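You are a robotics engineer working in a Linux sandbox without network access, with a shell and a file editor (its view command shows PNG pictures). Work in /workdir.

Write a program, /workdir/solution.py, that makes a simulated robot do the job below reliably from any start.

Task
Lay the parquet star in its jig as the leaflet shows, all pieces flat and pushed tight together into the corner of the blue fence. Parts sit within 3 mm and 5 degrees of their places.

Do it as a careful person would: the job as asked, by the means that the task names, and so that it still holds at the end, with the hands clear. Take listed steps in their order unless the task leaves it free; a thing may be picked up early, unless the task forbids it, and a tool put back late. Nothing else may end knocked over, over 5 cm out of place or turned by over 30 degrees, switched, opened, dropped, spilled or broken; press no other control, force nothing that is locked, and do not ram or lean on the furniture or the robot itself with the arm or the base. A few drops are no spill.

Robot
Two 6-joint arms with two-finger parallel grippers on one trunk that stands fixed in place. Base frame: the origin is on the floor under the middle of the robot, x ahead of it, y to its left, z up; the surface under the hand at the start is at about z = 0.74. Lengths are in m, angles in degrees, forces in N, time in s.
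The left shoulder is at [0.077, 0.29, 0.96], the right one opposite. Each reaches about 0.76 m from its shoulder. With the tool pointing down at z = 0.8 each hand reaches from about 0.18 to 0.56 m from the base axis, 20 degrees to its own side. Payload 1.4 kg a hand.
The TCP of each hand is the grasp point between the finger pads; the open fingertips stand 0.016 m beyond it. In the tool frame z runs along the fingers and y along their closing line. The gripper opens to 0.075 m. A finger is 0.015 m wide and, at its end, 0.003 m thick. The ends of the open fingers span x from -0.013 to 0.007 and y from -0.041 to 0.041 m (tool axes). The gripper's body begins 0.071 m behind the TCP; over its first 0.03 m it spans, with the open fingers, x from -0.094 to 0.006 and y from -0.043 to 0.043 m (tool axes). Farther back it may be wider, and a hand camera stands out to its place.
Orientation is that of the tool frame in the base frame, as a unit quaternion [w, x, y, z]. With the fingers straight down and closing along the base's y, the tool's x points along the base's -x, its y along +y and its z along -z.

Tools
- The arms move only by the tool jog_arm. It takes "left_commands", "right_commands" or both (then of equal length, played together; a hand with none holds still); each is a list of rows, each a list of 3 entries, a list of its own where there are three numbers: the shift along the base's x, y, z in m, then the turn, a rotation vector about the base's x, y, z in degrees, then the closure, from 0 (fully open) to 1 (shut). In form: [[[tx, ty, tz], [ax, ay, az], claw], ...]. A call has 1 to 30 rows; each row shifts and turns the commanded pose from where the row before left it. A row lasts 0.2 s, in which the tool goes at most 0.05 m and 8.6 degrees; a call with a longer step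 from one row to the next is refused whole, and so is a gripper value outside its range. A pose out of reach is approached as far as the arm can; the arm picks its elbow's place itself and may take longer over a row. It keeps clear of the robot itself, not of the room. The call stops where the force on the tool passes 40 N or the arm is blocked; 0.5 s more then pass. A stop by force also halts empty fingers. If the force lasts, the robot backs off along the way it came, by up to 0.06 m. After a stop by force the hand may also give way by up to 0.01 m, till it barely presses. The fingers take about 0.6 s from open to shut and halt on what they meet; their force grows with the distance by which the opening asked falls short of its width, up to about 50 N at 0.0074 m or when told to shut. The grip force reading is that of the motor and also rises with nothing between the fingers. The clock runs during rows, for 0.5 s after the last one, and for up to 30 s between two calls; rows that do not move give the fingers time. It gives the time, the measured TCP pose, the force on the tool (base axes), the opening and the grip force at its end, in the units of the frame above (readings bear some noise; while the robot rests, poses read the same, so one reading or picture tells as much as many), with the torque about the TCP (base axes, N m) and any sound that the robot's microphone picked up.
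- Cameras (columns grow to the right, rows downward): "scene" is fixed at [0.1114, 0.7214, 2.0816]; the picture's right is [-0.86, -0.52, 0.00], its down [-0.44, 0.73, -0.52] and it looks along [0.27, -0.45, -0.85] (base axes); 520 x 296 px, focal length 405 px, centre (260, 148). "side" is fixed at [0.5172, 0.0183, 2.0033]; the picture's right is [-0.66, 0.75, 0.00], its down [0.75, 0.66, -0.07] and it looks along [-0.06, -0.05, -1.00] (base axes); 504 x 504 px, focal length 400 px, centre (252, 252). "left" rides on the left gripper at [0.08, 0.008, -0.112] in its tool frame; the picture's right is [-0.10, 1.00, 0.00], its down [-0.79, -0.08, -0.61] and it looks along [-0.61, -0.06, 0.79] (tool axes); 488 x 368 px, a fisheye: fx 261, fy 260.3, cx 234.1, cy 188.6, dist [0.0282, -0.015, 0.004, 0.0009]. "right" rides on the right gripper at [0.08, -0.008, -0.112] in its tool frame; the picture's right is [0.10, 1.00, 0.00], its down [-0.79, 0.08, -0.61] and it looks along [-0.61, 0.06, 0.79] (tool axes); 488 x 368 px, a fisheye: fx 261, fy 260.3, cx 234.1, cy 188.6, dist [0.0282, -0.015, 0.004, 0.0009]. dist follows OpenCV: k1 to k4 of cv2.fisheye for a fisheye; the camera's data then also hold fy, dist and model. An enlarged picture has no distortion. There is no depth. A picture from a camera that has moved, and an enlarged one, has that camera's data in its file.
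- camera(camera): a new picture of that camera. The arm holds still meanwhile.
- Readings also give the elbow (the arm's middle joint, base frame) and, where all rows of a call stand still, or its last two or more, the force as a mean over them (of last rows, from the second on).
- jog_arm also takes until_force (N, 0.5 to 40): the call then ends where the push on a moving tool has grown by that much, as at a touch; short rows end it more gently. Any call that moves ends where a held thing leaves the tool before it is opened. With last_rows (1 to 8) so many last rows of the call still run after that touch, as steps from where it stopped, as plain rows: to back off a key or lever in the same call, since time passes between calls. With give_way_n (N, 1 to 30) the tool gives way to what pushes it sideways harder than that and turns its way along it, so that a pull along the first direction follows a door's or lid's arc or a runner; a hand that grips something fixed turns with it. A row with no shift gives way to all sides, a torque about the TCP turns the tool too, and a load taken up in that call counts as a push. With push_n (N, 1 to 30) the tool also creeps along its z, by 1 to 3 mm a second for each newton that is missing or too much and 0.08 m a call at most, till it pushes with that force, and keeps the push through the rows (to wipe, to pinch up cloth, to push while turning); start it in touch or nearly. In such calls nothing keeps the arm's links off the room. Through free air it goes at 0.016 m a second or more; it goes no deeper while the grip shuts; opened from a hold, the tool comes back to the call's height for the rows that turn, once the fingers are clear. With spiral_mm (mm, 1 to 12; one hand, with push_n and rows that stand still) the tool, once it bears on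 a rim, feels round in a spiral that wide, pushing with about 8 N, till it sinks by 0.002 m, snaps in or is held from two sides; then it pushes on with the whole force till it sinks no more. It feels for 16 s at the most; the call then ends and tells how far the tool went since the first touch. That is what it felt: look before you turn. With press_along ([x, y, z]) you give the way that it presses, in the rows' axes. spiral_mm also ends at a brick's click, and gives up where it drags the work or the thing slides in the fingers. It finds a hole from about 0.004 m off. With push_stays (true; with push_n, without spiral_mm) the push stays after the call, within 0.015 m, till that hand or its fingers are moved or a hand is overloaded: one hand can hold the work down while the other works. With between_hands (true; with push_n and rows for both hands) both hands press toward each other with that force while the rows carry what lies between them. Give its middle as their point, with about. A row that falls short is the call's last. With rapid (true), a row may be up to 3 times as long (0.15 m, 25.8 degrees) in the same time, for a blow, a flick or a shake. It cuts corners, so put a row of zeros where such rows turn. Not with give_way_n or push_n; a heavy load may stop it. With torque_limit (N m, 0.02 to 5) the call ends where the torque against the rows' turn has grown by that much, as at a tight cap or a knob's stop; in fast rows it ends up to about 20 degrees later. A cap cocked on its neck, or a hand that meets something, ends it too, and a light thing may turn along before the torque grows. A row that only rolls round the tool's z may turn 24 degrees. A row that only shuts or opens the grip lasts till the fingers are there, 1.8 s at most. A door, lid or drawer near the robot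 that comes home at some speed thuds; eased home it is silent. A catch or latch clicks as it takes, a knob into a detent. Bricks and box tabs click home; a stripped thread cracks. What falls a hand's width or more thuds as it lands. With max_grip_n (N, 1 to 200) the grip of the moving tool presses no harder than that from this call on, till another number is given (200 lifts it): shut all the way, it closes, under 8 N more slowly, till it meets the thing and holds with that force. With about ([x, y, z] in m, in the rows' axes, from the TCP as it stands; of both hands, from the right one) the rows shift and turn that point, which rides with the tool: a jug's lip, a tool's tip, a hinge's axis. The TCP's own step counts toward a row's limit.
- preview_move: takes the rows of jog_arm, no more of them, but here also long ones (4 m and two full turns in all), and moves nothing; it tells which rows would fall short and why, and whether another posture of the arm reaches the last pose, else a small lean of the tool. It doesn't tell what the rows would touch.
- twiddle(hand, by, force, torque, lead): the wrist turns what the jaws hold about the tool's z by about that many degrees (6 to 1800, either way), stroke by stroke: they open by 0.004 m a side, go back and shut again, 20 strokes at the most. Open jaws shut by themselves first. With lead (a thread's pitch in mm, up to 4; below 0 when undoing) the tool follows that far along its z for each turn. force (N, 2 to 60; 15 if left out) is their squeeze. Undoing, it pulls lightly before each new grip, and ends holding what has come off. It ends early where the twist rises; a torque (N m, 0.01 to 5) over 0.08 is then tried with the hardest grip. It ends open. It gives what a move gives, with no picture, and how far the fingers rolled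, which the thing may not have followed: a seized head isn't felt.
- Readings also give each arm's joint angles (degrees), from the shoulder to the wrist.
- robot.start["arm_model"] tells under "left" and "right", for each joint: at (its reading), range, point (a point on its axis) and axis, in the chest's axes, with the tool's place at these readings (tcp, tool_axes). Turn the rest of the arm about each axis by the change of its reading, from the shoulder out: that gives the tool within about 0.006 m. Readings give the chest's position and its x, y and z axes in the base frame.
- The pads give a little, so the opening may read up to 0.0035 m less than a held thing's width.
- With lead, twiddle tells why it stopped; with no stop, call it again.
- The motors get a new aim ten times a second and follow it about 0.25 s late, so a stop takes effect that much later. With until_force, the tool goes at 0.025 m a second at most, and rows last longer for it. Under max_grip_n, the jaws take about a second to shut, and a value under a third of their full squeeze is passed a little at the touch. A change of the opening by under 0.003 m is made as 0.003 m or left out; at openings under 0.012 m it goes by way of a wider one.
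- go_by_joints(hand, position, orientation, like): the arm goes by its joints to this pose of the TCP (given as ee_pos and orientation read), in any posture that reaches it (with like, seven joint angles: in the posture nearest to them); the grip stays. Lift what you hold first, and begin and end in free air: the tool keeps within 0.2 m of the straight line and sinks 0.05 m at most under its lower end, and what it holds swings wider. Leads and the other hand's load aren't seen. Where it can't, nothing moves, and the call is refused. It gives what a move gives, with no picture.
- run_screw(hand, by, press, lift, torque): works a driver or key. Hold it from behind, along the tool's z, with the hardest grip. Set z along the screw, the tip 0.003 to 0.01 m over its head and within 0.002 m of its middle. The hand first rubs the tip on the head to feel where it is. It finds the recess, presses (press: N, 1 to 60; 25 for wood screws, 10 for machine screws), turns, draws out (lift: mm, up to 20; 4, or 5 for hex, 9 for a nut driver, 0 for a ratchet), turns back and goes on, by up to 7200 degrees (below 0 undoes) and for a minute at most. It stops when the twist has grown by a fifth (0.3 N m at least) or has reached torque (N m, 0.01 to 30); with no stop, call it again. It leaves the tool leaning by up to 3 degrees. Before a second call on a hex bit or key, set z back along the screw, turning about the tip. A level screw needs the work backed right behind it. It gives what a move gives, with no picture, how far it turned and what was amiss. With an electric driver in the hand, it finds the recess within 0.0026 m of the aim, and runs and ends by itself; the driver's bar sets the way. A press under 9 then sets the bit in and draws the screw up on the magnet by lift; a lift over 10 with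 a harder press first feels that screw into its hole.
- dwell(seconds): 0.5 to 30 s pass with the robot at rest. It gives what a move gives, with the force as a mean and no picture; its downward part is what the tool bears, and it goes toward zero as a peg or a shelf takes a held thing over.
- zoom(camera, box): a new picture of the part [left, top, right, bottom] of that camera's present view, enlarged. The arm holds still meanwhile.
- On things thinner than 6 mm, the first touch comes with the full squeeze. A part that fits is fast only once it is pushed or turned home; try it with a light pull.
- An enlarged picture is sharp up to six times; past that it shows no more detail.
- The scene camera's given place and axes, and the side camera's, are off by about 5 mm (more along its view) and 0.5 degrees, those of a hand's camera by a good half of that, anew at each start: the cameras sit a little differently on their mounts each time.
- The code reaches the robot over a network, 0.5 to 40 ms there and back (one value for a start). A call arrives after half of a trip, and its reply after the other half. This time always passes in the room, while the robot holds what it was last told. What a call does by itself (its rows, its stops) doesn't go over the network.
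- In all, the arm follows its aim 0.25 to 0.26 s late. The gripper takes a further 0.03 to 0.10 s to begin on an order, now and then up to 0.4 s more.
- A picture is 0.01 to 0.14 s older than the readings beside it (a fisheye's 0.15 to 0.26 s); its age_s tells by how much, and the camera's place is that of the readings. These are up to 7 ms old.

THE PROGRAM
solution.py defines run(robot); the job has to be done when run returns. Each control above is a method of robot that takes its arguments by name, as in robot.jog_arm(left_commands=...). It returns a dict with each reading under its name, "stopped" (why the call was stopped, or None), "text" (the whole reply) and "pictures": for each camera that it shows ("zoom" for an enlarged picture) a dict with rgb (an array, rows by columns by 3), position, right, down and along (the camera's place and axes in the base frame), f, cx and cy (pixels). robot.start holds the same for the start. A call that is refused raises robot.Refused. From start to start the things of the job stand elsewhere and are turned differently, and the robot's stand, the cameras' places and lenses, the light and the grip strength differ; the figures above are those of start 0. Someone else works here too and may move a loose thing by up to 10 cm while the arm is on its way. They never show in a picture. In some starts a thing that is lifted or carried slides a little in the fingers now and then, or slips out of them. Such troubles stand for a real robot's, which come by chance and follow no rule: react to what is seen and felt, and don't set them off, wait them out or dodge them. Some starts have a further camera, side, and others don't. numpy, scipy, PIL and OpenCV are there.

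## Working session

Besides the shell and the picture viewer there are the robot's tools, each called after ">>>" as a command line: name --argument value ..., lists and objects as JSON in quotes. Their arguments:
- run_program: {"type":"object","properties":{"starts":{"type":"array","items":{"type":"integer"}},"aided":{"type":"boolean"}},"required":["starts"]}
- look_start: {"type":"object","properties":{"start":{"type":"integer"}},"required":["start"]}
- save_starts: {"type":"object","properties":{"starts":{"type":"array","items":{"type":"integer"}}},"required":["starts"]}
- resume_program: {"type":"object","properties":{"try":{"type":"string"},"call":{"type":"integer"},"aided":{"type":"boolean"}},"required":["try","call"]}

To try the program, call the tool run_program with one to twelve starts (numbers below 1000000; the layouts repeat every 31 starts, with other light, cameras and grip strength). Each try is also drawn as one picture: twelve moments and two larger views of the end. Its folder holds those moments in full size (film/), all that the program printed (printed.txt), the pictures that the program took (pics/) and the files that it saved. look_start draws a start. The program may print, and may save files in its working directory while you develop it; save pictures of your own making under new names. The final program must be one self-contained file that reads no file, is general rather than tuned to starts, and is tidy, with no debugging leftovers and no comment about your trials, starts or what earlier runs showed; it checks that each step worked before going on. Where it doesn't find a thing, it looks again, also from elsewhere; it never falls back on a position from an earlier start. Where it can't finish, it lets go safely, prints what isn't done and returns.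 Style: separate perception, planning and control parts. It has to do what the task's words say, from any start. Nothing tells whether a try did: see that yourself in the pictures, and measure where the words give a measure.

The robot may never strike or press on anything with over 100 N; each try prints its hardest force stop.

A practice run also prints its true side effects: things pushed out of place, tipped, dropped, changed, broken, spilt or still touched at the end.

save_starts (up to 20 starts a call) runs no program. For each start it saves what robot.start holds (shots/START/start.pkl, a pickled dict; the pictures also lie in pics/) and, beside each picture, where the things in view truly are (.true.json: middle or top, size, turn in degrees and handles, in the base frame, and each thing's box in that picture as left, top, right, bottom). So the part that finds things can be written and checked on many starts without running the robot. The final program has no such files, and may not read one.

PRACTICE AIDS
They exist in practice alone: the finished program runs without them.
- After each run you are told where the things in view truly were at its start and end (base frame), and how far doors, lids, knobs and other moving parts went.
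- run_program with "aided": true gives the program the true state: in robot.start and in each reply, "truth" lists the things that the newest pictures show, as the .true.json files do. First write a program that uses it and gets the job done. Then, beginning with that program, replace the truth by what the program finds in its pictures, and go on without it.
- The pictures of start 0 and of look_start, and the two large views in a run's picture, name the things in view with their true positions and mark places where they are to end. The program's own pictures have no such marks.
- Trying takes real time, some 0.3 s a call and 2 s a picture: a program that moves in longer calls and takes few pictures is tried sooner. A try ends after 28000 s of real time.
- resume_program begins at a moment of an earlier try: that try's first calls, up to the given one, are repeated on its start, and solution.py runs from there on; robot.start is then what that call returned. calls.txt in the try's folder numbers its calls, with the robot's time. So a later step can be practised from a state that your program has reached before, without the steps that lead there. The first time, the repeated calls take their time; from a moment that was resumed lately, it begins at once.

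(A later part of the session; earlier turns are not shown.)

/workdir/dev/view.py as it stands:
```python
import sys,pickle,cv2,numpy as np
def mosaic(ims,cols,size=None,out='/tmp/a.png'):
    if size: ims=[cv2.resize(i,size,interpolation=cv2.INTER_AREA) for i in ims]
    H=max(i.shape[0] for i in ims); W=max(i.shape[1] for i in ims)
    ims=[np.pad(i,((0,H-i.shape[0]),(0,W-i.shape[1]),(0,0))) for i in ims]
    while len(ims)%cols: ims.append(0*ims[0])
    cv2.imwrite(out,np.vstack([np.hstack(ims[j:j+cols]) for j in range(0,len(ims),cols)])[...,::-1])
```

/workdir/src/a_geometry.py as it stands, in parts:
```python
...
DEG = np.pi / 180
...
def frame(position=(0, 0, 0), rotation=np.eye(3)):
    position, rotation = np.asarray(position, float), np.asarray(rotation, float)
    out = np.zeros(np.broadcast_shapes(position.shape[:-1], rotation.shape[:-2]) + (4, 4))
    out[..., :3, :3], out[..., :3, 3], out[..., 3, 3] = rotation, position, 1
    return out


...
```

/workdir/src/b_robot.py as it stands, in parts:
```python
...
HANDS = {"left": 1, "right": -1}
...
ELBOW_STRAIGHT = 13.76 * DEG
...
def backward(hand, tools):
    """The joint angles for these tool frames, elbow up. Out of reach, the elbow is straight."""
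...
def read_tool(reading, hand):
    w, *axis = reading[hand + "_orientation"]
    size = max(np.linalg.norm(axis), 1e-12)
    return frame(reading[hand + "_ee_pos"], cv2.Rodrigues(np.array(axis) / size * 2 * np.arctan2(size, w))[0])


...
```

```bash
cd /workdir; cat src/d_world.py; cat dev/rig.py; cat dev/t15.py
```

```text
from c_vision import *

# ======================================================================================
# Perception: the estimate of where the arms and the things truly are
# ======================================================================================

# Per arm: joint offsets and gains, sag under load, the tool's length, camera mount, shoulder
# mount, passing joint errors, and the noise of one picture's pose.
OFFSETS, GAINS, SAG, STRETCH, MOUNT, BASE, PASSING, JITTER = (
    slice(a, b) for a, b in itertools.pairwise((0, 6, 12, 15, 16, 22, 28, 34, 40)))
ARM_SPREAD = np.r_[[2 * DEG] * 6, [0.01] * 6, 0.02, 0.02, 0.06, 5 * MM, [3 * MM] * 3, [0.3 * DEG] * 3,
                   [8 * MM] * 3, [0.3 * DEG] * 3, [0.15 * DEG] * 3, [0.3 * DEG] * 3, [0.5 * MM] * 3, [0.1 * DEG] * 3]
USUAL_JOINTS = np.array([0, 20, 90, 60, 90, 0]) * DEG
UNSURE = np.array([10 * MM, 10 * MM, 10 * DEG])
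TABLE_AREA = np.array([(0.12, -0.76), (0.92, 0.76)])
SURE_SCORE, FAIR_SCORE = 0.62, 0.45


def joint_errors(joints, parameters):
    """By how much the joints truly stand beyond their readings."""
    _, lift, elbow, bend, _, _ = np.moveaxis(joints, -1, 0)
    levers = np.sin(np.stack([lift, lift + elbow - ELBOW_STRAIGHT, lift + elbow + bend], -1)) * (0.85, 0.5, 0.16)
    errors = parameters[..., OFFSETS] + parameters[..., PASSING] + parameters[..., GAINS] * (joints - USUAL_JOINTS)
    errors[..., 1:4] += parameters[..., SAG] * np.cumsum(levers[..., ::-1], -1)[..., ::-1]
    return errors


def mountings(hand, parameters):
    """The errors of an arm's frames at its two ends."""
    return (frame(shoulder(hand)) @ nudge(parameters[..., BASE]) @ frame(-shoulder(hand)),
            frame(parameters[..., STRETCH] * (0, 0, 1)))


def true_tool(hand, joints, parameters):
    base, end = mountings(hand, parameters)
    return base @ forward(hand, joints + joint_errors(joints, parameters)) @ end


def camera_on_hand(view, mount, opening):
    """The error of a hand camera's mount and its covariance, from the fingers' outline."""
    lines = [along((line + (0, opening / 2, 0)) * (1, side, 1), 2 * MM) for line in FINGER_OUTLINE for side in (1, -1)]
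    points, tangents, legs = map(np.concatenate, zip(*lines))
    edges = Edges(points, tangents, np.where(legs < 3 * MM, 3.0, 0.4), np.zeros(len(legs), int))

    def model(state):
        return inverse(mount @ nudge(state))[..., None, :, :]

    shifts = [np.r_[x, y, 0, 0, 0, 0] * MM for x in range(-8, 9) for y in range(-8, 9)]
    start = max(shifts, key=lambda shift: edges.support(view, model(shift)) @ edges.weights)
    return fit_edges(view, edges, model, np.zeros(6), np.diag(ARM_SPREAD[MOUNT] ** 2), (4, 3, 2), start)


class Thing:
    """The jig or a piece. Its pose is part of the world's state."""

    def __init__(self, world, shape):
        self.world, self.shape = world, shape
        self.index = len(world.state) + np.arange(3)
        self.level = TABLE
        self.present = True
        self.score = 0.0
        self.sightings = 0
        self.seen_at = -1

    @property
    def pose(self):
        return self.world.state[self.index]

    @property
    def frame(self):
        return lying(self.pose, self.level)

    @property
    def outline(self):
        return placed(self.shape.outline, self.pose)


class World:
    """One Kalman filter over both arms' errors and the poses of all things found so far."""

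    def __init__(self, start):
        self.state = np.zeros(2 * len(ARM_SPREAD))
        self.covariance = np.diag(np.tile(ARM_SPREAD, 2) ** 2)
        self.arms = dict(zip(HANDS, np.arange(len(self.state)).reshape(2, -1)))
        self.mounts, self.last_joints, self.white = {}, {}, {}
        self.jig, self.pieces, self.pictures = None, [], 0
        for hand in HANDS:
            tool = read_tool(start, hand)
            self.mounts[hand] = inverse(tool) @ View(start["pictures"][hand]).reported
            self.last_joints[hand] = backward(hand, tool)

    # ---- the arms

    def tool(self, hand, reading):
        """Where the tool truly is when it reads as this frame."""
        return true_tool(hand, backward(hand, reading), self.state[self.arms[hand]])

    def joints_for(self, hand, tools):
        """The joint readings at which the tool truly is at these frames."""
        parameters = self.state[self.arms[hand]]
        base, end = mountings(hand, parameters)
        wanted = backward(hand, inverse(base) @ tools @ inverse(end))
        return wanted - joint_errors(wanted - joint_errors(wanted, parameters), parameters)

    def camera(self, hand, joints, parameters):
        return (true_tool(hand, joints, parameters) @ self.mounts[hand]
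                @ nudge(parameters[..., MOUNT] + parameters[..., JITTER]))

    def calibrate_mount(self, hand, view, opening):
        self.restart(self.arms[hand][MOUNT], *camera_on_hand(view, self.mounts[hand], opening))

    def restart(self, index, mean, covariance):
        self.state[index] = mean
        self.covariance[index], self.covariance[:, index] = 0, 0
        self.covariance[np.ix_(index, index)] = covariance

    def arm_moved(self, hand, joints):
        """Lets the passing errors of the last picture fade with the way that the arm has gone."""
        index = self.arms[hand][PASSING]
        kept = 0.9 * np.exp(-np.linalg.norm(joints - self.last_joints[hand]) / 0.6)
        self.state[index] *= kept
        self.covariance[index] *= kept
        self.covariance[:, index] *= kept
        self.covariance[index, index] += (1 - kept**2) * ARM_SPREAD[PASSING] ** 2
        self.restart(self.arms[hand][JITTER], 0, np.diag(ARM_SPREAD[JITTER] ** 2))
        self.last_joints[hand] = joints

    # ---- the things

    @property
    def things(self):
        return [thing for thing in [self.jig, *self.pieces] if thing and thing.present]

    def level_at(self, point):
        return BOARD if self.jig and outside(point, placed(BOARD_OUTLINE, self.jig.pose)) < 0 else TABLE

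    def add(self, shape):
        thing = Thing(self, shape)
        self.state, self.covariance = np.pad(self.state, (0, 3)), np.pad(self.covariance, (0, 3))
        if shape is JIG:
            self.jig = thing
        else:
            self.pieces.append(thing)
        return thing

    def put(self, thing, pose, spread=UNSURE):
        """Notes that a thing now lies about here."""
        self.restart(thing.index, pose, np.diag(spread**2))
        thing.level = TABLE if thing is self.jig else self.level_at(pose[:2])
        thing.present = True

    def loosen(self, thing, spread):
        self.covariance[thing.index, thing.index] += spread**2

    def solids(self, view, but=None):
        return [thing.shape.planes @ inverse(thing.frame) @ view.camera for thing in self.things if thing is not but]

    def appraise(self, view, thing):
        return appraise(view, thing.shape, inverse(view.camera) @ thing.frame, self.solids(view, but=thing))

    # ---- taking in a picture

    def observe(self, hand, view, reading, opening, held=()):
        """Updates the arm's errors and the things in view from one picture of a hand's camera.

        `held` are the planes, in the tool's frame, of what the hand carries.
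        """
        joints = backward(hand, reading)
        self.arm_moved(hand, joints)
        self.pictures += 1
        parameters = self.state[self.arms[hand]]
        view.camera = self.camera(hand, joints, parameters)
        view.mount = self.mounts[hand] @ nudge(parameters[MOUNT])
        view.blockers = np.concatenate([gripper_planes(opening), *held]) @ view.mount
        self.balance_colours(hand, view)
        if self.jig is None and not self.discover_jig(view):
            return
        before = self.state.copy(), self.covariance.copy(), view.camera
        for widen in (0, 10):
            jitter = self.arms[hand][JITTER]
            self.covariance[jitter, jitter] += (widen * ARM_SPREAD[JITTER]) ** 2
            self.align(hand, view, joints, self.match(hand, view))
            verdicts = {thing: self.appraise(view, thing) for thing in self.nearby(view)}
            scores = [score for share, score in verdicts.values() if share > 0.3]
            if not scores or np.percentile(scores, 70) > FAIR_SCORE + 0.05:
                break
            self.state, self.covariance, view.camera = (part.copy() for part in before)
        self.judge(view, verdicts)
        self.discover_pieces(view)

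    def balance_colours(self, hand, view):
        """Shifts a view's colours so that the bare table is zero."""
        grid = np.stack(np.meshgrid(np.arange(0.27, 0.72, 0.008), np.arange(-0.6, 0.6, 0.008)), -1).reshape(-1, 2)
        for thing in self.things:
            grid = grid[outside(grid, placed(BOARD_OUTLINE, thing.pose) if thing is self.jig else thing.outline) > 0.02]
        local = view.local(raised(grid, TABLE))
        local = local[view.shows(local) & (length(local) < 0.55)]
        if len(local) > 250 or hand not in self.white:
            colours = view.sample(view.pixels(local))
            greyest = colours[colours[:, 1:].sum(1) <= np.percentile(colours[:, 1:].sum(1), 60)]
            white = np.median(greyest, 0)
            self.white[hand] = 0.5 * (white + self.white.get(hand, white))
        view.colours = view.colours - self.white[hand]

    def search(self, view, shape, pose, level, reach, swing):
        """The best fit of a shape within reach and swing of a pose, if there is any."""
        margin = reach + shape.radius + 8 * MM
        plan = PlanView(view, pose[:2] - margin, pose[:2] + margin, level + shape.height)
        step = min(4 * DEG, 4 * MM / shape.radius)
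        yaws = pose[2] + step * np.arange(-round(swing / step), round(swing / step) + 1)
        allowed = length(plan.grid - pose[:2]) < reach
        if reach > 40 * MM:
            allowed[::2] = allowed[:, ::2] = False
        found = plan.best_poses(shape, allowed, yaws)
        return found[0] if found else None

    def discover_jig(self, view):
        pose = self.search(view, JIG, np.array([0.61, 0.1, 0]), TABLE, 0.22, 8 * DEG)
        if pose is None or appraise(view, JIG, inverse(view.camera) @ lying(refine_pose(view, JIG, pose, TABLE, []), TABLE), [])[1] < 0.3:
            return False
        self.put(self.add(JIG), pose, np.array([0.1, 0.1, 10 * DEG]))
        return True

    def doubt(self, hand, thing):
        """The spread of a thing's pose as a hand's camera will see it."""
        index = np.r_[self.arms[hand], thing.index]
        states = self.state[index] + 1e-6 * np.eye(len(index) + 1, len(index))
        cameras = self.camera(hand, self.last_joints[hand], states[:, :-3])
        seen = flat_pose(cameras[-1] @ inverse(cameras) @ lying(states[:, -3:], thing.level))
        slope = wrap(seen[:-1] - seen[-1]).T / 1e-6
        return np.sqrt(np.diag(slope @ self.covariance[np.ix_(index, index)] @ slope.T))

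    def nearby(self, view):
        """The things that are near enough to a view's camera, and in its picture, to be measured."""
        cores = {thing: view.local(apply(thing.frame, raised(thing.shape.core, thing.shape.height))) for thing in self.things}
        return [thing for thing, core in cores.items() if length(core).min() < 0.48 and view.shows(core).mean() > 0.25]

    def match(self, hand, view):
        """For each known thing in view, the pose near the expected one at which it shows."""
        matches = {}
        for thing in self.nearby(view):
            spread = self.doubt(hand, thing)
            pose = self.search(view, thing.shape, thing.pose, thing.level, min(4 * MM + 3 * spread[:2].max(), 0.08),
                               min(2 * DEG + 2.5 * spread[2], 30 * DEG))
            if pose is not None:
                matches[thing] = pose
        return matches

    def align(self, hand, view, joints, matches):
        """The Kalman update, from the edges of the matched things."""
        if not matches:
            return
        arm, things = self.arms[hand], list(matches)
        index = np.concatenate([arm] + [thing.index for thing in things])
        levels, shapes = [thing.level for thing in things], [thing.shape for thing in things]

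        def model(state):
            poses = state[..., len(arm):].reshape(state.shape[:-1] + (-1, 3))
            return inverse(self.camera(hand, joints, state[..., :len(arm)]))[..., None, :, :] @ lying(poses, levels)

        mean, covariance = self.state[index], self.covariance[np.ix_(index, index)]
        guide = inverse(view.camera) @ lying(list(matches.values()), levels)
        edges = Edges.visible(view, shapes, guide)
        rough, _ = fit_edges(view, edges, model, mean, covariance, (60, 30, 12), guide=guide)
        state, narrowed = fit_edges(view, Edges.visible(view, shapes, model(rough)), model, mean, covariance,
                                    (5, 4, 3, 2), rough)
        gain = np.linalg.solve(covariance, self.covariance[index]).T
        self.state = self.state + gain @ (state - mean)
        self.covariance = self.covariance - gain @ (covariance - narrowed) @ gain.T
        self.covariance = (self.covariance + self.covariance.T) / 2
        view.camera = self.camera(hand, joints, self.state[arm])

    def judge(self, view, verdicts):
        """Notes which things the view bears out, follows those that have shifted, drops those gone."""
        for thing, (share, score) in verdicts.items():
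            if thing is not self.jig and share > 0.5 and score < max(SURE_SCORE, thing.score - 0.15):
                score = self.follow(view, thing, score)
            if share > 0.3 and score > FAIR_SCORE:
                thing.score, thing.seen_at = score, self.pictures
                thing.sightings += 1
            elif share > 0.6 and length(thing.frame[:3, 3] - view.camera[:3, 3]) < 0.4 and thing is not self.jig:
                thing.present, thing.score = False, score

    def follow(self, view, piece, score):
        """Moves a piece to a pose close by that fits the view clearly better; gives its score."""
        pose = self.search(view, piece.shape, piece.pose, piece.level, 16 * MM, 20 * DEG)
        if pose is not None:
            solids = self.solids(view, but=piece)
            pose = refine_pose(view, piece.shape, pose, piece.level, solids)
            share, better = appraise(view, piece.shape, inverse(view.camera) @ lying(pose, piece.level), solids)
            if share > 0.4 and better > max(score + 0.1, FAIR_SCORE + 0.05):
                self.put(piece, pose, UNSURE / 4)
                return better
        return score

    def discover_pieces(self, view):
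        """Searches the part of the view that no known thing explains for pieces."""
        eye = view.camera[:2, 3]
        low, high = np.maximum(eye - 0.36, TABLE_AREA[0]), np.minimum(eye + 0.36, TABLE_AREA[1])
        for level in (TABLE, BOARD):
            board = placed(BOARD_OUTLINE, self.jig.pose)
            if level == BOARD:
                low, high = np.maximum(low, board.min(0) - 0.04), np.minimum(high, board.max(0) + 0.04)
            if (high - low).min() < 0.06:
                continue
            plan = PlanView(view, low, high, level + THICKNESS)
            free = (outside(plan.grid, board) < 0) == (level == BOARD)
            free &= length(raised(plan.grid, level) - view.camera[:3, 3]) < 0.46
            for piece in self.pieces:
                if piece.present:
                    free &= outside(plan.grid, piece.outline) > 2 * MM
            for shape in PIECE_SHAPES:
                self.discover(view, plan, free, shape, level)

    def discover(self, view, plan, free, shape, level):
        kin = [piece for piece in self.pieces if piece.shape is shape]
        if sum(piece.present and (piece.seen_at == self.pictures or length(piece.pose[:2] - view.camera[:2, 3]) > 0.5)
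               for piece in kin) >= PIECES_PER_SHAPE:
            return
        places = plan.likely_places(shape, free)
        if not places.any():
            return
        candidates = []
        for pose in plan.best_poses(shape, places, np.arange(0, shape.period, min(6 * DEG, 6 * MM / shape.radius)), 6):
            pose = refine_pose(view, shape, pose, level, self.solids(view))
            share, score = appraise(view, shape, inverse(view.camera) @ lying(pose, level), self.solids(view))
            if share > 0.7 and score > SURE_SCORE:
                candidates.append((score, pose))
        for score, pose in sorted(candidates, key=lambda candidate: -candidate[0]):
            outline = placed(shape.outline, pose)
            if any(piece.present and gap(outline, piece.outline) < -3 * MM for piece in self.pieces):
                continue
            piece = self.identify(shape, pose)
            self.put(piece, pose, UNSURE / 2)
            piece.score, piece.seen_at = score, self.pictures
            piece.sightings += 1

    def identify(self, shape, pose):
        """The piece that has turned up at pose: one that was lost or not seen, or else a new one."""
        kin = [piece for piece in self.pieces if piece.shape is shape]
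        lost = [piece for piece in kin if not piece.present]
        if lost:
            return min(lost, key=lambda piece: length(piece.pose[:2] - pose[:2]))
        unseen = [piece for piece in kin if piece.seen_at < self.pictures]
        if len(kin) >= PIECES_PER_SHAPE and unseen:
            return min(unseen, key=lambda piece: length(piece.pose[:2] - pose[:2]))
        return self.add(shape)
import numpy as np,pickle,time
from kin import *
from util import project
class Rig:
    def __init__(s,robot):
        s.r=robot; s.last=robot.start; s.log=[]; s.claw={'left':0,'right':0}
        s.cmd={h:s.pose(h) for h in('left','right')}
    def pose(s,h): return np.array(s.last[h+'_ee_pos']),quat2R(s.last[h+'_orientation'])
    def move(s,h,p,R,claw=None,step=0.04,rstep=7.5,hold=0,**kw):
        p0,R0=s.cmd[h]; claw=s.claw[h] if claw is None else claw; s.claw[h]=claw
        d=np.array(p)-p0; w=Rot.from_matrix(R@R0.T).as_rotvec(degrees=True)
        n=max(1,int(np.ceil(max(np.linalg.norm(d)/step,np.linalg.norm(w)/rstep))))
        rows=[[list(d/n),list(w/n),claw]]*n+[[[0,0,0],[0,0,0],claw]]*hold
        while rows:
            s.last=s.r.jog_arm(**{h+'_commands':rows[:30]},**kw); rows=rows[30:]
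            if s.last['stopped']: print('STOPPED',s.last['stopped']); break
        s.cmd[h]=(np.array(p,float),R)
        pm,Rm=s.pose(h)
        print(h,'t',s.last['time'],'cmd',np.round(p,4),'err mm',((pm-p)*1e3).round(1),'deg',Rot.from_matrix(Rm@R.T).as_rotvec(degrees=True).round(1),'q',s.last[h+'_joint angles'],'F',s.last[h+'_contact_force'],'w',s.last[h+'_gripper_width'])
        return s.last
    def shot(s,cam,box=None,tag=''):
        r=s.r.camera(camera=cam) if box is None else s.r.zoom(camera=cam,box=[int(b) for b in box])
        c=list(r['pictures'].values())[0]
        s.log.append(dict(cam=cam,box=box,pic=c,tag=tag,read={k:v for k,v in s.last.items() if k not in('pictures','text')},truth=r.get('truth'),cmd=dict(s.cmd)))
        return c
    def save(s): pickle.dump(s.log,open('log.pkl','wb'))
def jmove(g,goals,claw=None,hold=2,speed=1.0,**extra):
    q0={h:ik(h,*g.cmd[h]) for h in goals}
    dq=max(np.degrees(np.abs((goals[h]-q0[h])*[1.3,1.3,1,.7,.7,.5]).max()) for h in goals)
    n=int(np.ceil(max(3,np.sqrt(dq)*1.4,dq/4)/speed))
    if claw is not None:
        for h in goals: g.claw[h]=claw
    while True:
        t=np.arange(n+1)/n; s=t**3*(10-15*t+6*t*t); kw={}; end={}; big=0
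        for h in goals:
            P=[g.cmd[h]]+[fk(h,q0[h]+k*(goals[h]-q0[h])) for k in s[1:]]
            rows=[[list(b[0]-a[0]),list(Rot.from_matrix(b[1]@a[1].T).as_rotvec(degrees=True)),g.claw[h]] for a,b in zip(P,P[1:])]
            big=max(big,max(max(np.linalg.norm(r[0])/.048,np.linalg.norm(r[1])/8.4) for r in rows))
            kw[h+'_commands']=rows+[[[0,0,0],[0,0,0],g.claw[h]]]*hold; end[h]=P[-1]
        if big<1: break
        n+=1
    g.cmd.update(end)
    for i in range(0,n+hold,30):
        g.last=g.r.jog_arm(**{k:v[i:i+30] for k,v in kw.items()},**extra)
        if g.last['stopped']: print('STOP',g.last['stopped'])
def lmove(g,h,p,R,claw=None,n=None,hold=1,**kw):
    p0,R0=g.cmd[h]; d=np.array(p)-p0; w=Rot.from_matrix(R@R0.T).as_rotvec(degrees=True)
    if claw is not None: g.claw[h]=claw
    n=n or max(2,int(np.ceil(max(np.linalg.norm(d)/.008,np.linalg.norm(w)/3))))
    t=np.arange(n+1)/n; s=np.diff(t*t*(3-2*t))
    rows=[[list(d*k),list(w*k),g.claw[h]] for k in s]+[[[0,0,0],[0,0,0],g.claw[h]]]*hold
    for i in range(0,len(rows),30):
        g.last=g.r.jog_arm(**{h+'_commands':rows[i:i+30]},**kw)
        if g.last['stopped']: print('STOP',g.last['stopped'])
    g.cmd[h]=(np.array(p,float),R)
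import sys; sys.path[:0]=['/workdir/src','/workdir/dev']
from d_world import *
from t12 import draw
from view import mosaic
import pickle,json,time
np.set_printoptions(suppress=True,linewidth=200,precision=1)
d=sys.argv[1]; i=int(d.split('start')[1])%31
L=[l for l in pickle.load(open('/workdir/runs/%s/log.pkl'%d,'rb')) if l['tag']=='survey']
W=World(pickle.load(open('/workdir/runs/%s/start.pkl'%d,'rb'))); ims=[]; tips=[]; t0=time.time()
L=L[2:8]+L[:2]+L[8:]
for n,l in enumerate(L):
    h=l['cam']; v=View(l['pic']); t=time.time(); w=l['read'][h+'_gripper_width']; T=read_tool(l['read'],h)
    if n<2: W.calibrate_mount(h,v,w)
    W.arm_moved(h,backward(h,T)); a=fingertips(W.tool(h,T))
    W.observe(h,v,T,w); b=fingertips(v.camera@inverse(v.mount)); tips.append((b-a)*1e3)
    sc=[p.score for p in W.things if p.seen_at==W.pictures]
    if n<14 or len(sc)<2 or abs(tips[-1]).max()>4: print(n,h[0],round(time.time()-t,2),tips[-1],len(W.pieces),' '.join('%s%.2f'%(p.shape.name[0],p.score) for p in W.things if p.seen_at==W.pictures),'| lost',' '.join('%s%.2f'%(p.shape.name[0],p.score) for p in W.pieces if not p.present))
    im=l['pic']['rgb'].copy()
    for p in W.things: draw(v,im,p.shape,p.pose,p.level,(0,255,0) if p.seen_at==W.pictures else (255,0,255))
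    ims.append(im)
pickle.dump(ims,open('/tmp/ims.pkl','wb')); print('tip rms',np.array(tips[14:]).std(0),'time/pic',(time.time()-t0)/len(L))
J,P=pickle.load(open('/workdir/dev/layouts.pkl','rb'))[i]
print(len(W.pieces),((W.jig.pose-J)*[1e3,1e3,1/DEG]),[((min((q.pose for q in W.pieces),key=lambda r:length(r[:2]-p[:2]))-p)[:2]*1e3).round(0).astype(int).tolist() for n,p in P[:16]])
```

View /workdir/start0/pics/000_side.png

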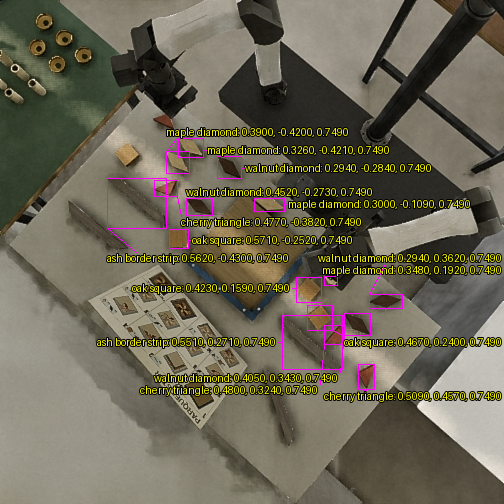

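```bash
cd /workdir; cat dev/view.py dev/t12.py | head -80; cat solution.py | head -60; python - <<'E'
import pickle,numpy as np
L=pickle.load(open('/workdir/dev/layouts.pkl','rb'))
for i in sorted(L):
    J,P=L[i]
    far=[]
    for n,p in P:
        r=min(np.hypot(p[0]-.06,p[1]-.3),np.hypot(p[0]-.06,p[1]+.3))
        if r>0.64 and not (n.startswith('ash') and P.index((n,p))>15 if False else False): far.append('%s %.2f,%.2f r%.3f'%(n.split()[-1][:3],p[0],p[1],r))
    print(i,np.round(J,2),len(P),far)
E
```

```text
import sys,pickle,cv2,numpy as np
def mosaic(ims,cols,size=None,out='/tmp/a.png'):
    if size: ims=[cv2.resize(i,size,interpolation=cv2.INTER_AREA) for i in ims]
    H=max(i.shape[0] for i in ims); W=max(i.shape[1] for i in ims)
    ims=[np.pad(i,((0,H-i.shape[0]),(0,W-i.shape[1]),(0,0))) for i in ims]
    while len(ims)%cols: ims.append(0*ims[0])
    cv2.imwrite(out,np.vstack([np.hstack(ims[j:j+cols]) for j in range(0,len(ims),cols)])[...,::-1])
import sys; sys.path[:0]=['/workdir/src','/workdir/dev']
from c_vision import *
from view import mosaic
import pickle,json,time
np.set_printoptions(suppress=True,linewidth=160,precision=2)
def balance(v):
    G=np.stack(np.meshgrid(np.arange(.25,.7,.01),np.arange(-.6,.6,.01),[.74]),-1).reshape(-1,3); L=v.local(G[abs(G[:,1])>.2]); L=L[v.shows(L)]
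    c=v.sample(v.pixels(L)); c=c[c[:,0]>np.median(c[:,0])-.15]; v.colours-=np.median(c,0)
def draw(v,im,shape,pose,level,col,k=1):
    P=v.pixels(v.local(apply(lying(pose,level),raised(along(closed(shape.outline),.004)[0],shape.height))))
    cv2.polylines(im,[np.int32((P*k+(k-1)/2)*16)],True,col,1,cv2.LINE_AA,4)
if __name__=='__main__':
  ims=[];J=[]
  for i in range(31):
    s=pickle.load(open('/workdir/shots/%d/start.pkl'%i,'rb')); v=View(s['pictures']['side']); balance(v)
    t=time.time()
    pv=PlanView(v,(.2,-.4),(.9,.4),.762); ok=(abs(pv.grid[...,0]-.61)<.14)&(abs(pv.grid[...,1]-.11)<.16); ok[::2]=False; ok[:,::2]=False
    f=pv.best_poses(JIG,ok,np.arange(-6,7,2)*DEG)
    if f:
        p=refine_pose(v,JIG,f[0],TABLE,[]); L=inverse(v.camera)@lying(p,TABLE); c=v.sample(v.pixels(apply(L,raised(JIG.core,JIG.height))))
        print(i,(p*[1e3,1e3,1/DEG]).round(1),np.round(appraise(v,JIG,L,[]),2),np.median(c,0),round(time.time()-t,2))
    else: print(i,None)
import sys,time,traceback; sys.path[:0]=['/workdir/dev','/workdir/src']
from rig import *
import b_robot as B
D=np.radians
def run(robot):
  g=Rig(robot); H=(('left',1),('right',-1)); rng=np.random.default_rng(1)
  def go(x,y,z,head,tilt,roll=0,twice=False):
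        T={h:B.tool_frame(np.array([x,y*s,z]),D(head*s),D(tilt),D(roll*s)) for h,s in H}
        jmove(g,{h:B.backward(h,T[h]) for h in T})
        for h,s in H: g.shot(h,None,'survey')
        if twice:
            g.last=robot.dwell(seconds=2)
            for h,s in H: g.shot(h,None,'again')
  try:
    go(.28,.36,.96,0,0)
    go(.47,.16,.93,-25,5); go(.40,.15,.92,-10,0); go(.45,.14,.93,-50,10);go(.40,.33,.94,0,0); go(.52,.35,.93,0,12);go(.60,.36,.93,0,28,0,True)
    n=0
    while n<24:
        x,y,z=rng.uniform([.25,.17,.84],[.68,.55,.93]); az=np.degrees(np.arctan2(y-.3,x-.06)); r=np.hypot(x-.06,y-.3)
        head=az+rng.uniform(-30,30); tilt=rng.uniform(0,45); roll=rng.uniform(-90,90)*(rng.random()<.6)
        if x>.56 and y<.36: continue
        if B.joint_room('left',B.tool_frame(np.array([x,y,z]),D(head),D(tilt),D(roll)))<0: continue
        go(x,y,z,head,tilt,roll,n%3==0); n+=1
  except Exception: print(traceback.format_exc()[-600:])
  g.save(); pickle.dump(robot.start,open('start.pkl','wb'))
0 [0.59 0.07 0.  ] 17 []
1 [0.59 0.17 0.  ] 20 ['dia 0.72,-0.29 r0.665']
2 [ 0.59  0.12 -0.  ] 19 ['tri 0.77,0.31 r0.709']
3 [ 0.64  0.07 -0.  ] 19 []
4 [ 0.54  0.17 -0.  ] 18 []
5 [ 0.69  0.07 -0.  ] 20 ['str 0.75,0.29 r0.695', 'str 0.72,-0.42 r0.673']
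6 [0.64 0.12 0.  ] 20 ['squ 0.75,-0.29 r0.694']
7 [0.59 0.12 0.  ] 18 ['squ 0.71,0.27 r0.656']
8 [ 0.59 -0.03  0.  ] 18 ['squ 0.67,-0.53 r0.647', 'tri 0.70,-0.37 r0.645']
9 [0.54 0.02 0.  ] 17 []
10 [0.64 0.12 0.  ] 19 ['squ 0.79,0.34 r0.733']
11 [0.59 0.07 0.  ] 16 []
12 [ 0.59  0.17 -0.  ] 20 ['squ 0.70,0.36 r0.646']
13 [ 0.59  0.17 -0.  ] 18 ['squ 0.72,-0.28 r0.657']
14 [ 0.54  0.17 -0.  ] 20 []
15 [ 0.64  0.12 -0.  ] 20 ['tri 0.67,0.50 r0.643', 'squ 0.74,-0.39 r0.683', 'str 0.73,-0.61 r0.740']
16 [0.59 0.17 0.  ] 20 ['tri 0.75,-0.23 r0.691']
17 [ 0.59  0.17 -0.  ] 19 ['str 0.77,0.35 r0.715']
18 [0.59 0.12 0.  ] 18 []
19 [ 0.64  0.22 -0.  ] 18 ['tri 0.78,0.44 r0.735']
20 [0.59 0.22 0.  ] 20 ['tri 0.75,0.48 r0.716', 'squ 0.76,-0.15 r0.712']
21 [ 0.59  0.17 -0.  ] 18 ['squ 0.75,-0.25 r0.691']
22 [0.54 0.02 0.  ] 18 ['tri 0.78,0.16 r0.734']
23 [0.59 0.17 0.  ] 20 ['tri 0.71,0.36 r0.655', 'tri 0.76,-0.21 r0.708']
24 [0.64 0.17 0.  ] 19 ['squ 0.79,0.39 r0.733']
25 [ 0.59  0.07 -0.  ] 18 ['dia 0.77,0.27 r0.713', 'squ 0.71,-0.35 r0.648']
26 [ 0.64  0.12 -0.  ] 19 []
27 [ 0.64  0.02 -0.  ] 18 ['dia 0.79,0.23 r0.737', 'squ 0.69,-0.18 r0.643']
28 [0.59 0.12 0.  ] 18 []
29 [ 0.59  0.17 -0.  ] 20 ['squ 0.77,0.36 r0.712', 'squ 0.76,-0.24 r0.703']
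30 [0.59 0.12 0.01] 20 ['squ 0.70,0.30 r0.644', 'tri 0.74,-0.28 r0.680']
```

```bash
cd /workdir; cat > dev/t24.py <<'E'
import sys; sys.path[:0]=['/workdir/src','/workdir/dev']
from b_robot import *
import pickle
np.set_printoptions(suppress=True,linewidth=200,precision=2)
for d in ('014_start3','014_start5'):
  L=[l for l in pickle.load(open('/workdir/runs/%s/log.pkl'%d,'rb')) if l['tag']=='survey']
  for h in HANDS:
    M=[l for l in L if l['cam']==h]
    qc=np.array([backward(h,frame(*l['cmd'][h])) for l in M]); qr=np.array([backward(h,read_tool(l['read'],h)) for l in M])
    dq=np.diff(qc,axis=0); e=(qr-qc)[1:]/DEG; q=qc[1:]
    lev=np.sin(np.stack([q[:,1],q[:,1]+q[:,2]-ELBOW_STRAIGHT,q[:,1]+q[:,2]+q[:,3]],-1))*(0.85,.5,.16); lev=np.cumsum(lev[:,::-1],1)[:,::-1]
    out=[]
    for j in range(6):
        A=np.c_[np.ones(len(e)),np.tanh(dq[:,j]/DEG/1.0)]
        if j in(1,2,3): A=np.c_[A,lev[:,j-1]]
        c=np.linalg.lstsq(A,e[:,j],rcond=None)[0]; out.append('%s sd%.2f>%.2f'%(c,e[:,j].std(),(e[:,j]-A@c).std()))
    print(d,h,' | '.join(out))
print(np.c_[dq/DEG,e][:14].round(1))
E
python dev/t24.py; python - <<'E'
import pickle
s=pickle.load(open('/workdir/shots/0/start.pkl','rb'))
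for j in s['arm_model']['left']['joints'] if 'joints' in s['arm_model']['left'] else s['arm_model']['left']: print(j)
E
```

```text
014_start3 left [-0.06 -0.09] sd0.18>0.15 | [ 0.26 -0.08 -0.26] sd0.28>0.24 | [-1.09 -0.01  1.96] sd0.37>0.37 | [-0.06 -0.3   0.44] sd0.42>0.30 | [-0.14 -0.21] sd0.25>0.14 | [-0.01 -0.26] sd0.33>0.20
014_start3 right [ 0.03 -0.11] sd0.15>0.11 | [-0.17 -0.11  0.44] sd0.22>0.18 | [ 0.37  0.09 -1.15] sd0.39>0.38 | [ 0.13 -0.16  0.2 ] sd0.34>0.30 | [-0.06 -0.2 ] sd0.24>0.14 | [ 0.   -0.29] sd0.33>0.16
014_start5 left [ 0.05 -0.05] sd0.12>0.10 | [ 0.17 -0.09 -0.09] sd0.20>0.17 | [-0.18 -0.08  0.13] sd0.26>0.24 | [ 0.12 -0.16 -0.72] sd0.23>0.17 | [ 0.02 -0.31] sd0.32>0.14 | [-0.02 -0.28] sd0.31>0.15
014_start5 right [ 0.02 -0.06] sd0.12>0.11 | [ 0.14 -0.08 -0.13] sd0.19>0.16 | [-0.28 -0.01  0.37] sd0.25>0.25 | [ 0.01 -0.17  1.68] sd0.28>0.21 | [-0.  -0.2] sd0.23>0.13 | [-0.05 -0.3 ] sd0.31>0.11
[[ 32.   45.  -56.3   6.3  -0.5   7.1  -0.2   0.2  -0.6   0.2  -0.3  -0.2]
 [  3.1 -12.1  23.   -5.9   0.5  18.1  -0.    0.1   0.    0.2  -0.1  -0.2]
 [  0.7   1.6  -5.7  -4.8  -4.5 -39.   -0.   -0.1   0.3  -0.1   0.2   0.5]
 [-27.5  -8.9  12.1   5.7   4.5  22.2  -0.1  -0.2   0.3  -0.2  -0.2  -0.4]
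 [ -1.7  18.7 -28.3  -2.3  -1.3  -1.5   0.1  -0.   -0.2   0.1   0.2   0.2]
 [ -0.8   2.9  -2.1 -16.6  -2.   -0.1  -0.1  -0.2   0.1   0.2  -0.    0. ]
 [-22.4  -2.8  19.5  -1.5   9.6  32.4   0.    0.1  -0.1   0.3  -0.2  -0.4]
 [ 18.7 -28.8  48.7 -30.7   0.5 -11.   -0.1   0.1  -0.2   0.5  -0.2   0.3]
 [  3.4   1.1  -5.8  18.9  -7.7 -20.8  -0.1  -0.4   0.2  -0.4   0.2   0.2]
 [  4.6 -24.2  12.2  -6.5  18.9  28.6  -0.1   0.1  -0.    0.3  -0.4  -0.5]
 [-43.4  12.5  -3.6  -6.7 -30.1 -46.8   0.    0.1  -0.3   0.7   0.2   0.1]
 [ 54.6  19.2 -31.   14.5  14.1 -17.2  -0.1  -0.2   0.3  -0.4  -0.1   0.2]
 [-29.2  18.7 -22.8  -6.3 -16.8  75.1   0.2   0.   -0.4   0.3   0.4  -0.3]
 [ -1.6   1.5   2.6   1.7   5.9 -50.8   0.   -0.   -0.2   0.   -0.1   0.4]]
at
range
point
axis
slides
tcp
tool_axes
```

```bash
cd /workdir; python - <<'E'
import pickle,numpy as np
s=pickle.load(open('/workdir/shots/0/start.pkl','rb'))
print(s['arm_model']['left']['range'], s['arm_model']['left']['at'])
L=pickle.load(open('/workdir/dev/layouts.pkl','rb'))
for i in (3,6,10):
    print(i,np.round(L[i][0],3),[(n.split()[0][:3]+n.split()[-1][:3],np.round(p[:2],2).tolist(),int(np.degrees(p[2]))) for n,p in L[i][1]])
E
cat dev/t23.py | head -50
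```

```text
[[-148.0, 173.0], [-88.0, 118.0], [0.0, 0.0], [2.0, 175.0], [-88.0, 88.0], [2.0, 178.0], [-118.0, 118.0]] [29.71, 13.48, 0.0, 93.57, 72.87, 89.65, 29.45]
3 [ 0.641  0.071 -0.003] [('mapdia', [0.35, 0.18], -61), ('waldia', [0.33, -0.19], -89), ('mapdia', [0.44, 0.18], -92), ('waldia', [0.42, -0.24], -65), ('mapdia', [0.39, -0.37], -105), ('waldia', [0.33, 0.04], 64), ('mapdia', [0.37, -0.48], -7), ('waldia', [0.37, 0.33], -171), ('oaksqu', [0.52, 0.16], -82), ('chetri', [0.37, 0.47], 9), ('ashstr', [0.62, 0.28], -89), ('oaksqu', [0.51, -0.26], -35), ('chetri', [0.48, -0.59], -79), ('ashstr', [0.59, -0.36], -92), ('oaksqu', [0.52, 0.28], -127), ('chetri', [0.46, 0.45], -103), ('oaksqu', [0.53, -0.38], 86), ('chetri', [0.49, -0.48], 138), ('ashstr', [0.24, 0.31], 90)]
6 [0.64  0.121 0.002] [('mapdia', [0.35, 0.21], -121), ('waldia', [0.35, -0.32], -93), ('mapdia', [0.52, 0.22], 14), ('waldia', [0.34, -0.13], -63), ('mapdia', [0.36, -0.46], -89), ('waldia', [0.31, 0.46], 95), ('mapdia', [0.43, -0.36], -91), ('waldia', [0.42, 0.34], -109), ('oaksqu', [0.32, 0.1], 175), ('chetri', [0.53, 0.38], -25), ('ashstr', [0.61, 0.3], -92), ('oaksqu', [0.75, -0.29], 157), ('chetri', [0.56, -0.39], 90), ('ashstr', [0.62, -0.29], -89), ('oaksqu', [0.4, 0.49], -49), ('chetri', [0.6, 0.53], 86), ('oaksqu', [0.53, -0.24], 85), ('ashstr', [0.67, -0.3], 270), ('ashstr', [0.59, -0.61], 0), ('chetri', [0.44, -0.22], 328)]
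10 [0.642 0.121 0.002] [('mapdia', [0.34, 0.18], -83), ('waldia', [0.34, -0.22], 90), ('mapdia', [0.52, 0.22], -83), ('waldia', [0.42, -0.26], -93), ('mapdia', [0.34, -0.36], -84), ('waldia', [0.35, 0.32], 149), ('mapdia', [0.46, -0.55], -170), ('waldia', [0.45, 0.38], -91), ('oaksqu', [0.79, 0.34], 91), ('chetri', [0.43, 0.22], 166), ('ashstr', [0.6, 0.3], -90), ('oaksqu', [0.32, -0.03], -104), ('chetri', [0.35, -0.48], -85), ('ashstr', [0.62, -0.33], 96), ('oaksqu', [0.54, 0.32], -71), ('chetri', [0.55, 0.48], 19), ('oaksqu', [0.53, -0.36], 36), ('chetri', [0.54, -0.26], 275), ('ashstr', [0.42, 0.65], 180)]
from t12 import *
from scipy.optimize import least_squares
LAY=pickle.load(open('layouts.pkl','rb')); SH={s.name:s for s in PIECE_SHAPES}
def views(i):
    s=pickle.load(open('/workdir/shots/%d/start.pkl'%i,'rb')); J,P=LAY[i]; P=P[:16]; out=[]
    for cam in('side','scene'):
        v=View(s['pictures'][cam]); balance(v); v.rgb=s['pictures'][cam]['rgb']
        W=np.array([lying(p,TABLE) for _,p in P]); C0=v.camera; model=lambda x:inverse(C0@nudge(x))[...,None,:,:]@W
        E=Edges.visible(v,[SH[q] for q,_ in P],model(np.zeros(6))); E2=E.select(np.arange(len(E.points))%6==0)
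        best=max(((E2.support(v,model(np.r_[0,0,0,a,b,0])).sum(),a,b) for a in np.arange(-.025,.026,.003) for b in np.arange(-.025,.026,.003)))
        x,_=fit_edges(v,E,model,np.zeros(6),np.diag([.01]*3+[.015]*3)**2,(3,2,2),start=np.r_[0,0,0,best[1],best[2],0]); v.camera=C0@nudge(x); out.append(v)
    return J,out
def rect(k):
    x,y,yaw,tilt,w,h,z=k; u=np.r_[-np.sin(yaw),np.cos(yaw),0]*w/2; up=np.r_[np.cos(tilt)*direction(yaw),np.sin(tilt)]*h; c=np.r_[x,y,z]
    return np.array([c+u,c-u,c-u+up,c+u+up,c+u])
t=(np.arange(24)[:,None]+.5)/24
def pts(k): r=rect(k); return np.vstack([a+t*(b-a) for a,b in zip(r,r[1:])]),np.repeat(np.diff(r,axis=0),24,0)
def score(V,k,d=2.):
    P,T=pts(k); s=0
    for v in V:
        u=v.pixels(v.local(P)); n=(v.pixels(v.local(P+1e-3*T))-u)[:,::-1]*(1,-1); n/=length(n)[:,None]; n*=np.sign(((u.mean(0)-u)*n).sum(1))[:,None]
        s+=np.tanh((v.sample(u+d*n)[:,0]-v.sample(u-d*n)[:,0])/.3).mean()
    return s/len(V)
if __name__=='__main__':
  from scipy.optimize import differential_evolution as de
  ims=[]
  for i in(0,1,2,3,4,6,10,15):
    J,V=views(i)
    r=de(lambda k:-score(V,k),[(J[0]+.06,J[0]+.14),(J[1]-.2,J[1]-.03),(-.25,.25),(.6,1.25),(.34,.46),(.22,.34),(.74,.77)],popsize=12,maxiter=120,seed=0,tol=1e-3,polish=False)
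    from scipy.optimize import minimize
    r=minimize(lambda k:-score(V,k,1.),r.x,method='Nelder-Mead',options=dict(initial_simplex=r.x+np.vstack([np.zeros(7),np.eye(7)*.004]))); k=r.x
    print(i,round(-r.fun,2),((k[:2]-J[:2])*1e3).round(0),(k[2:4]/DEG).round(1),(k[4:]*1e3).round(0))
```

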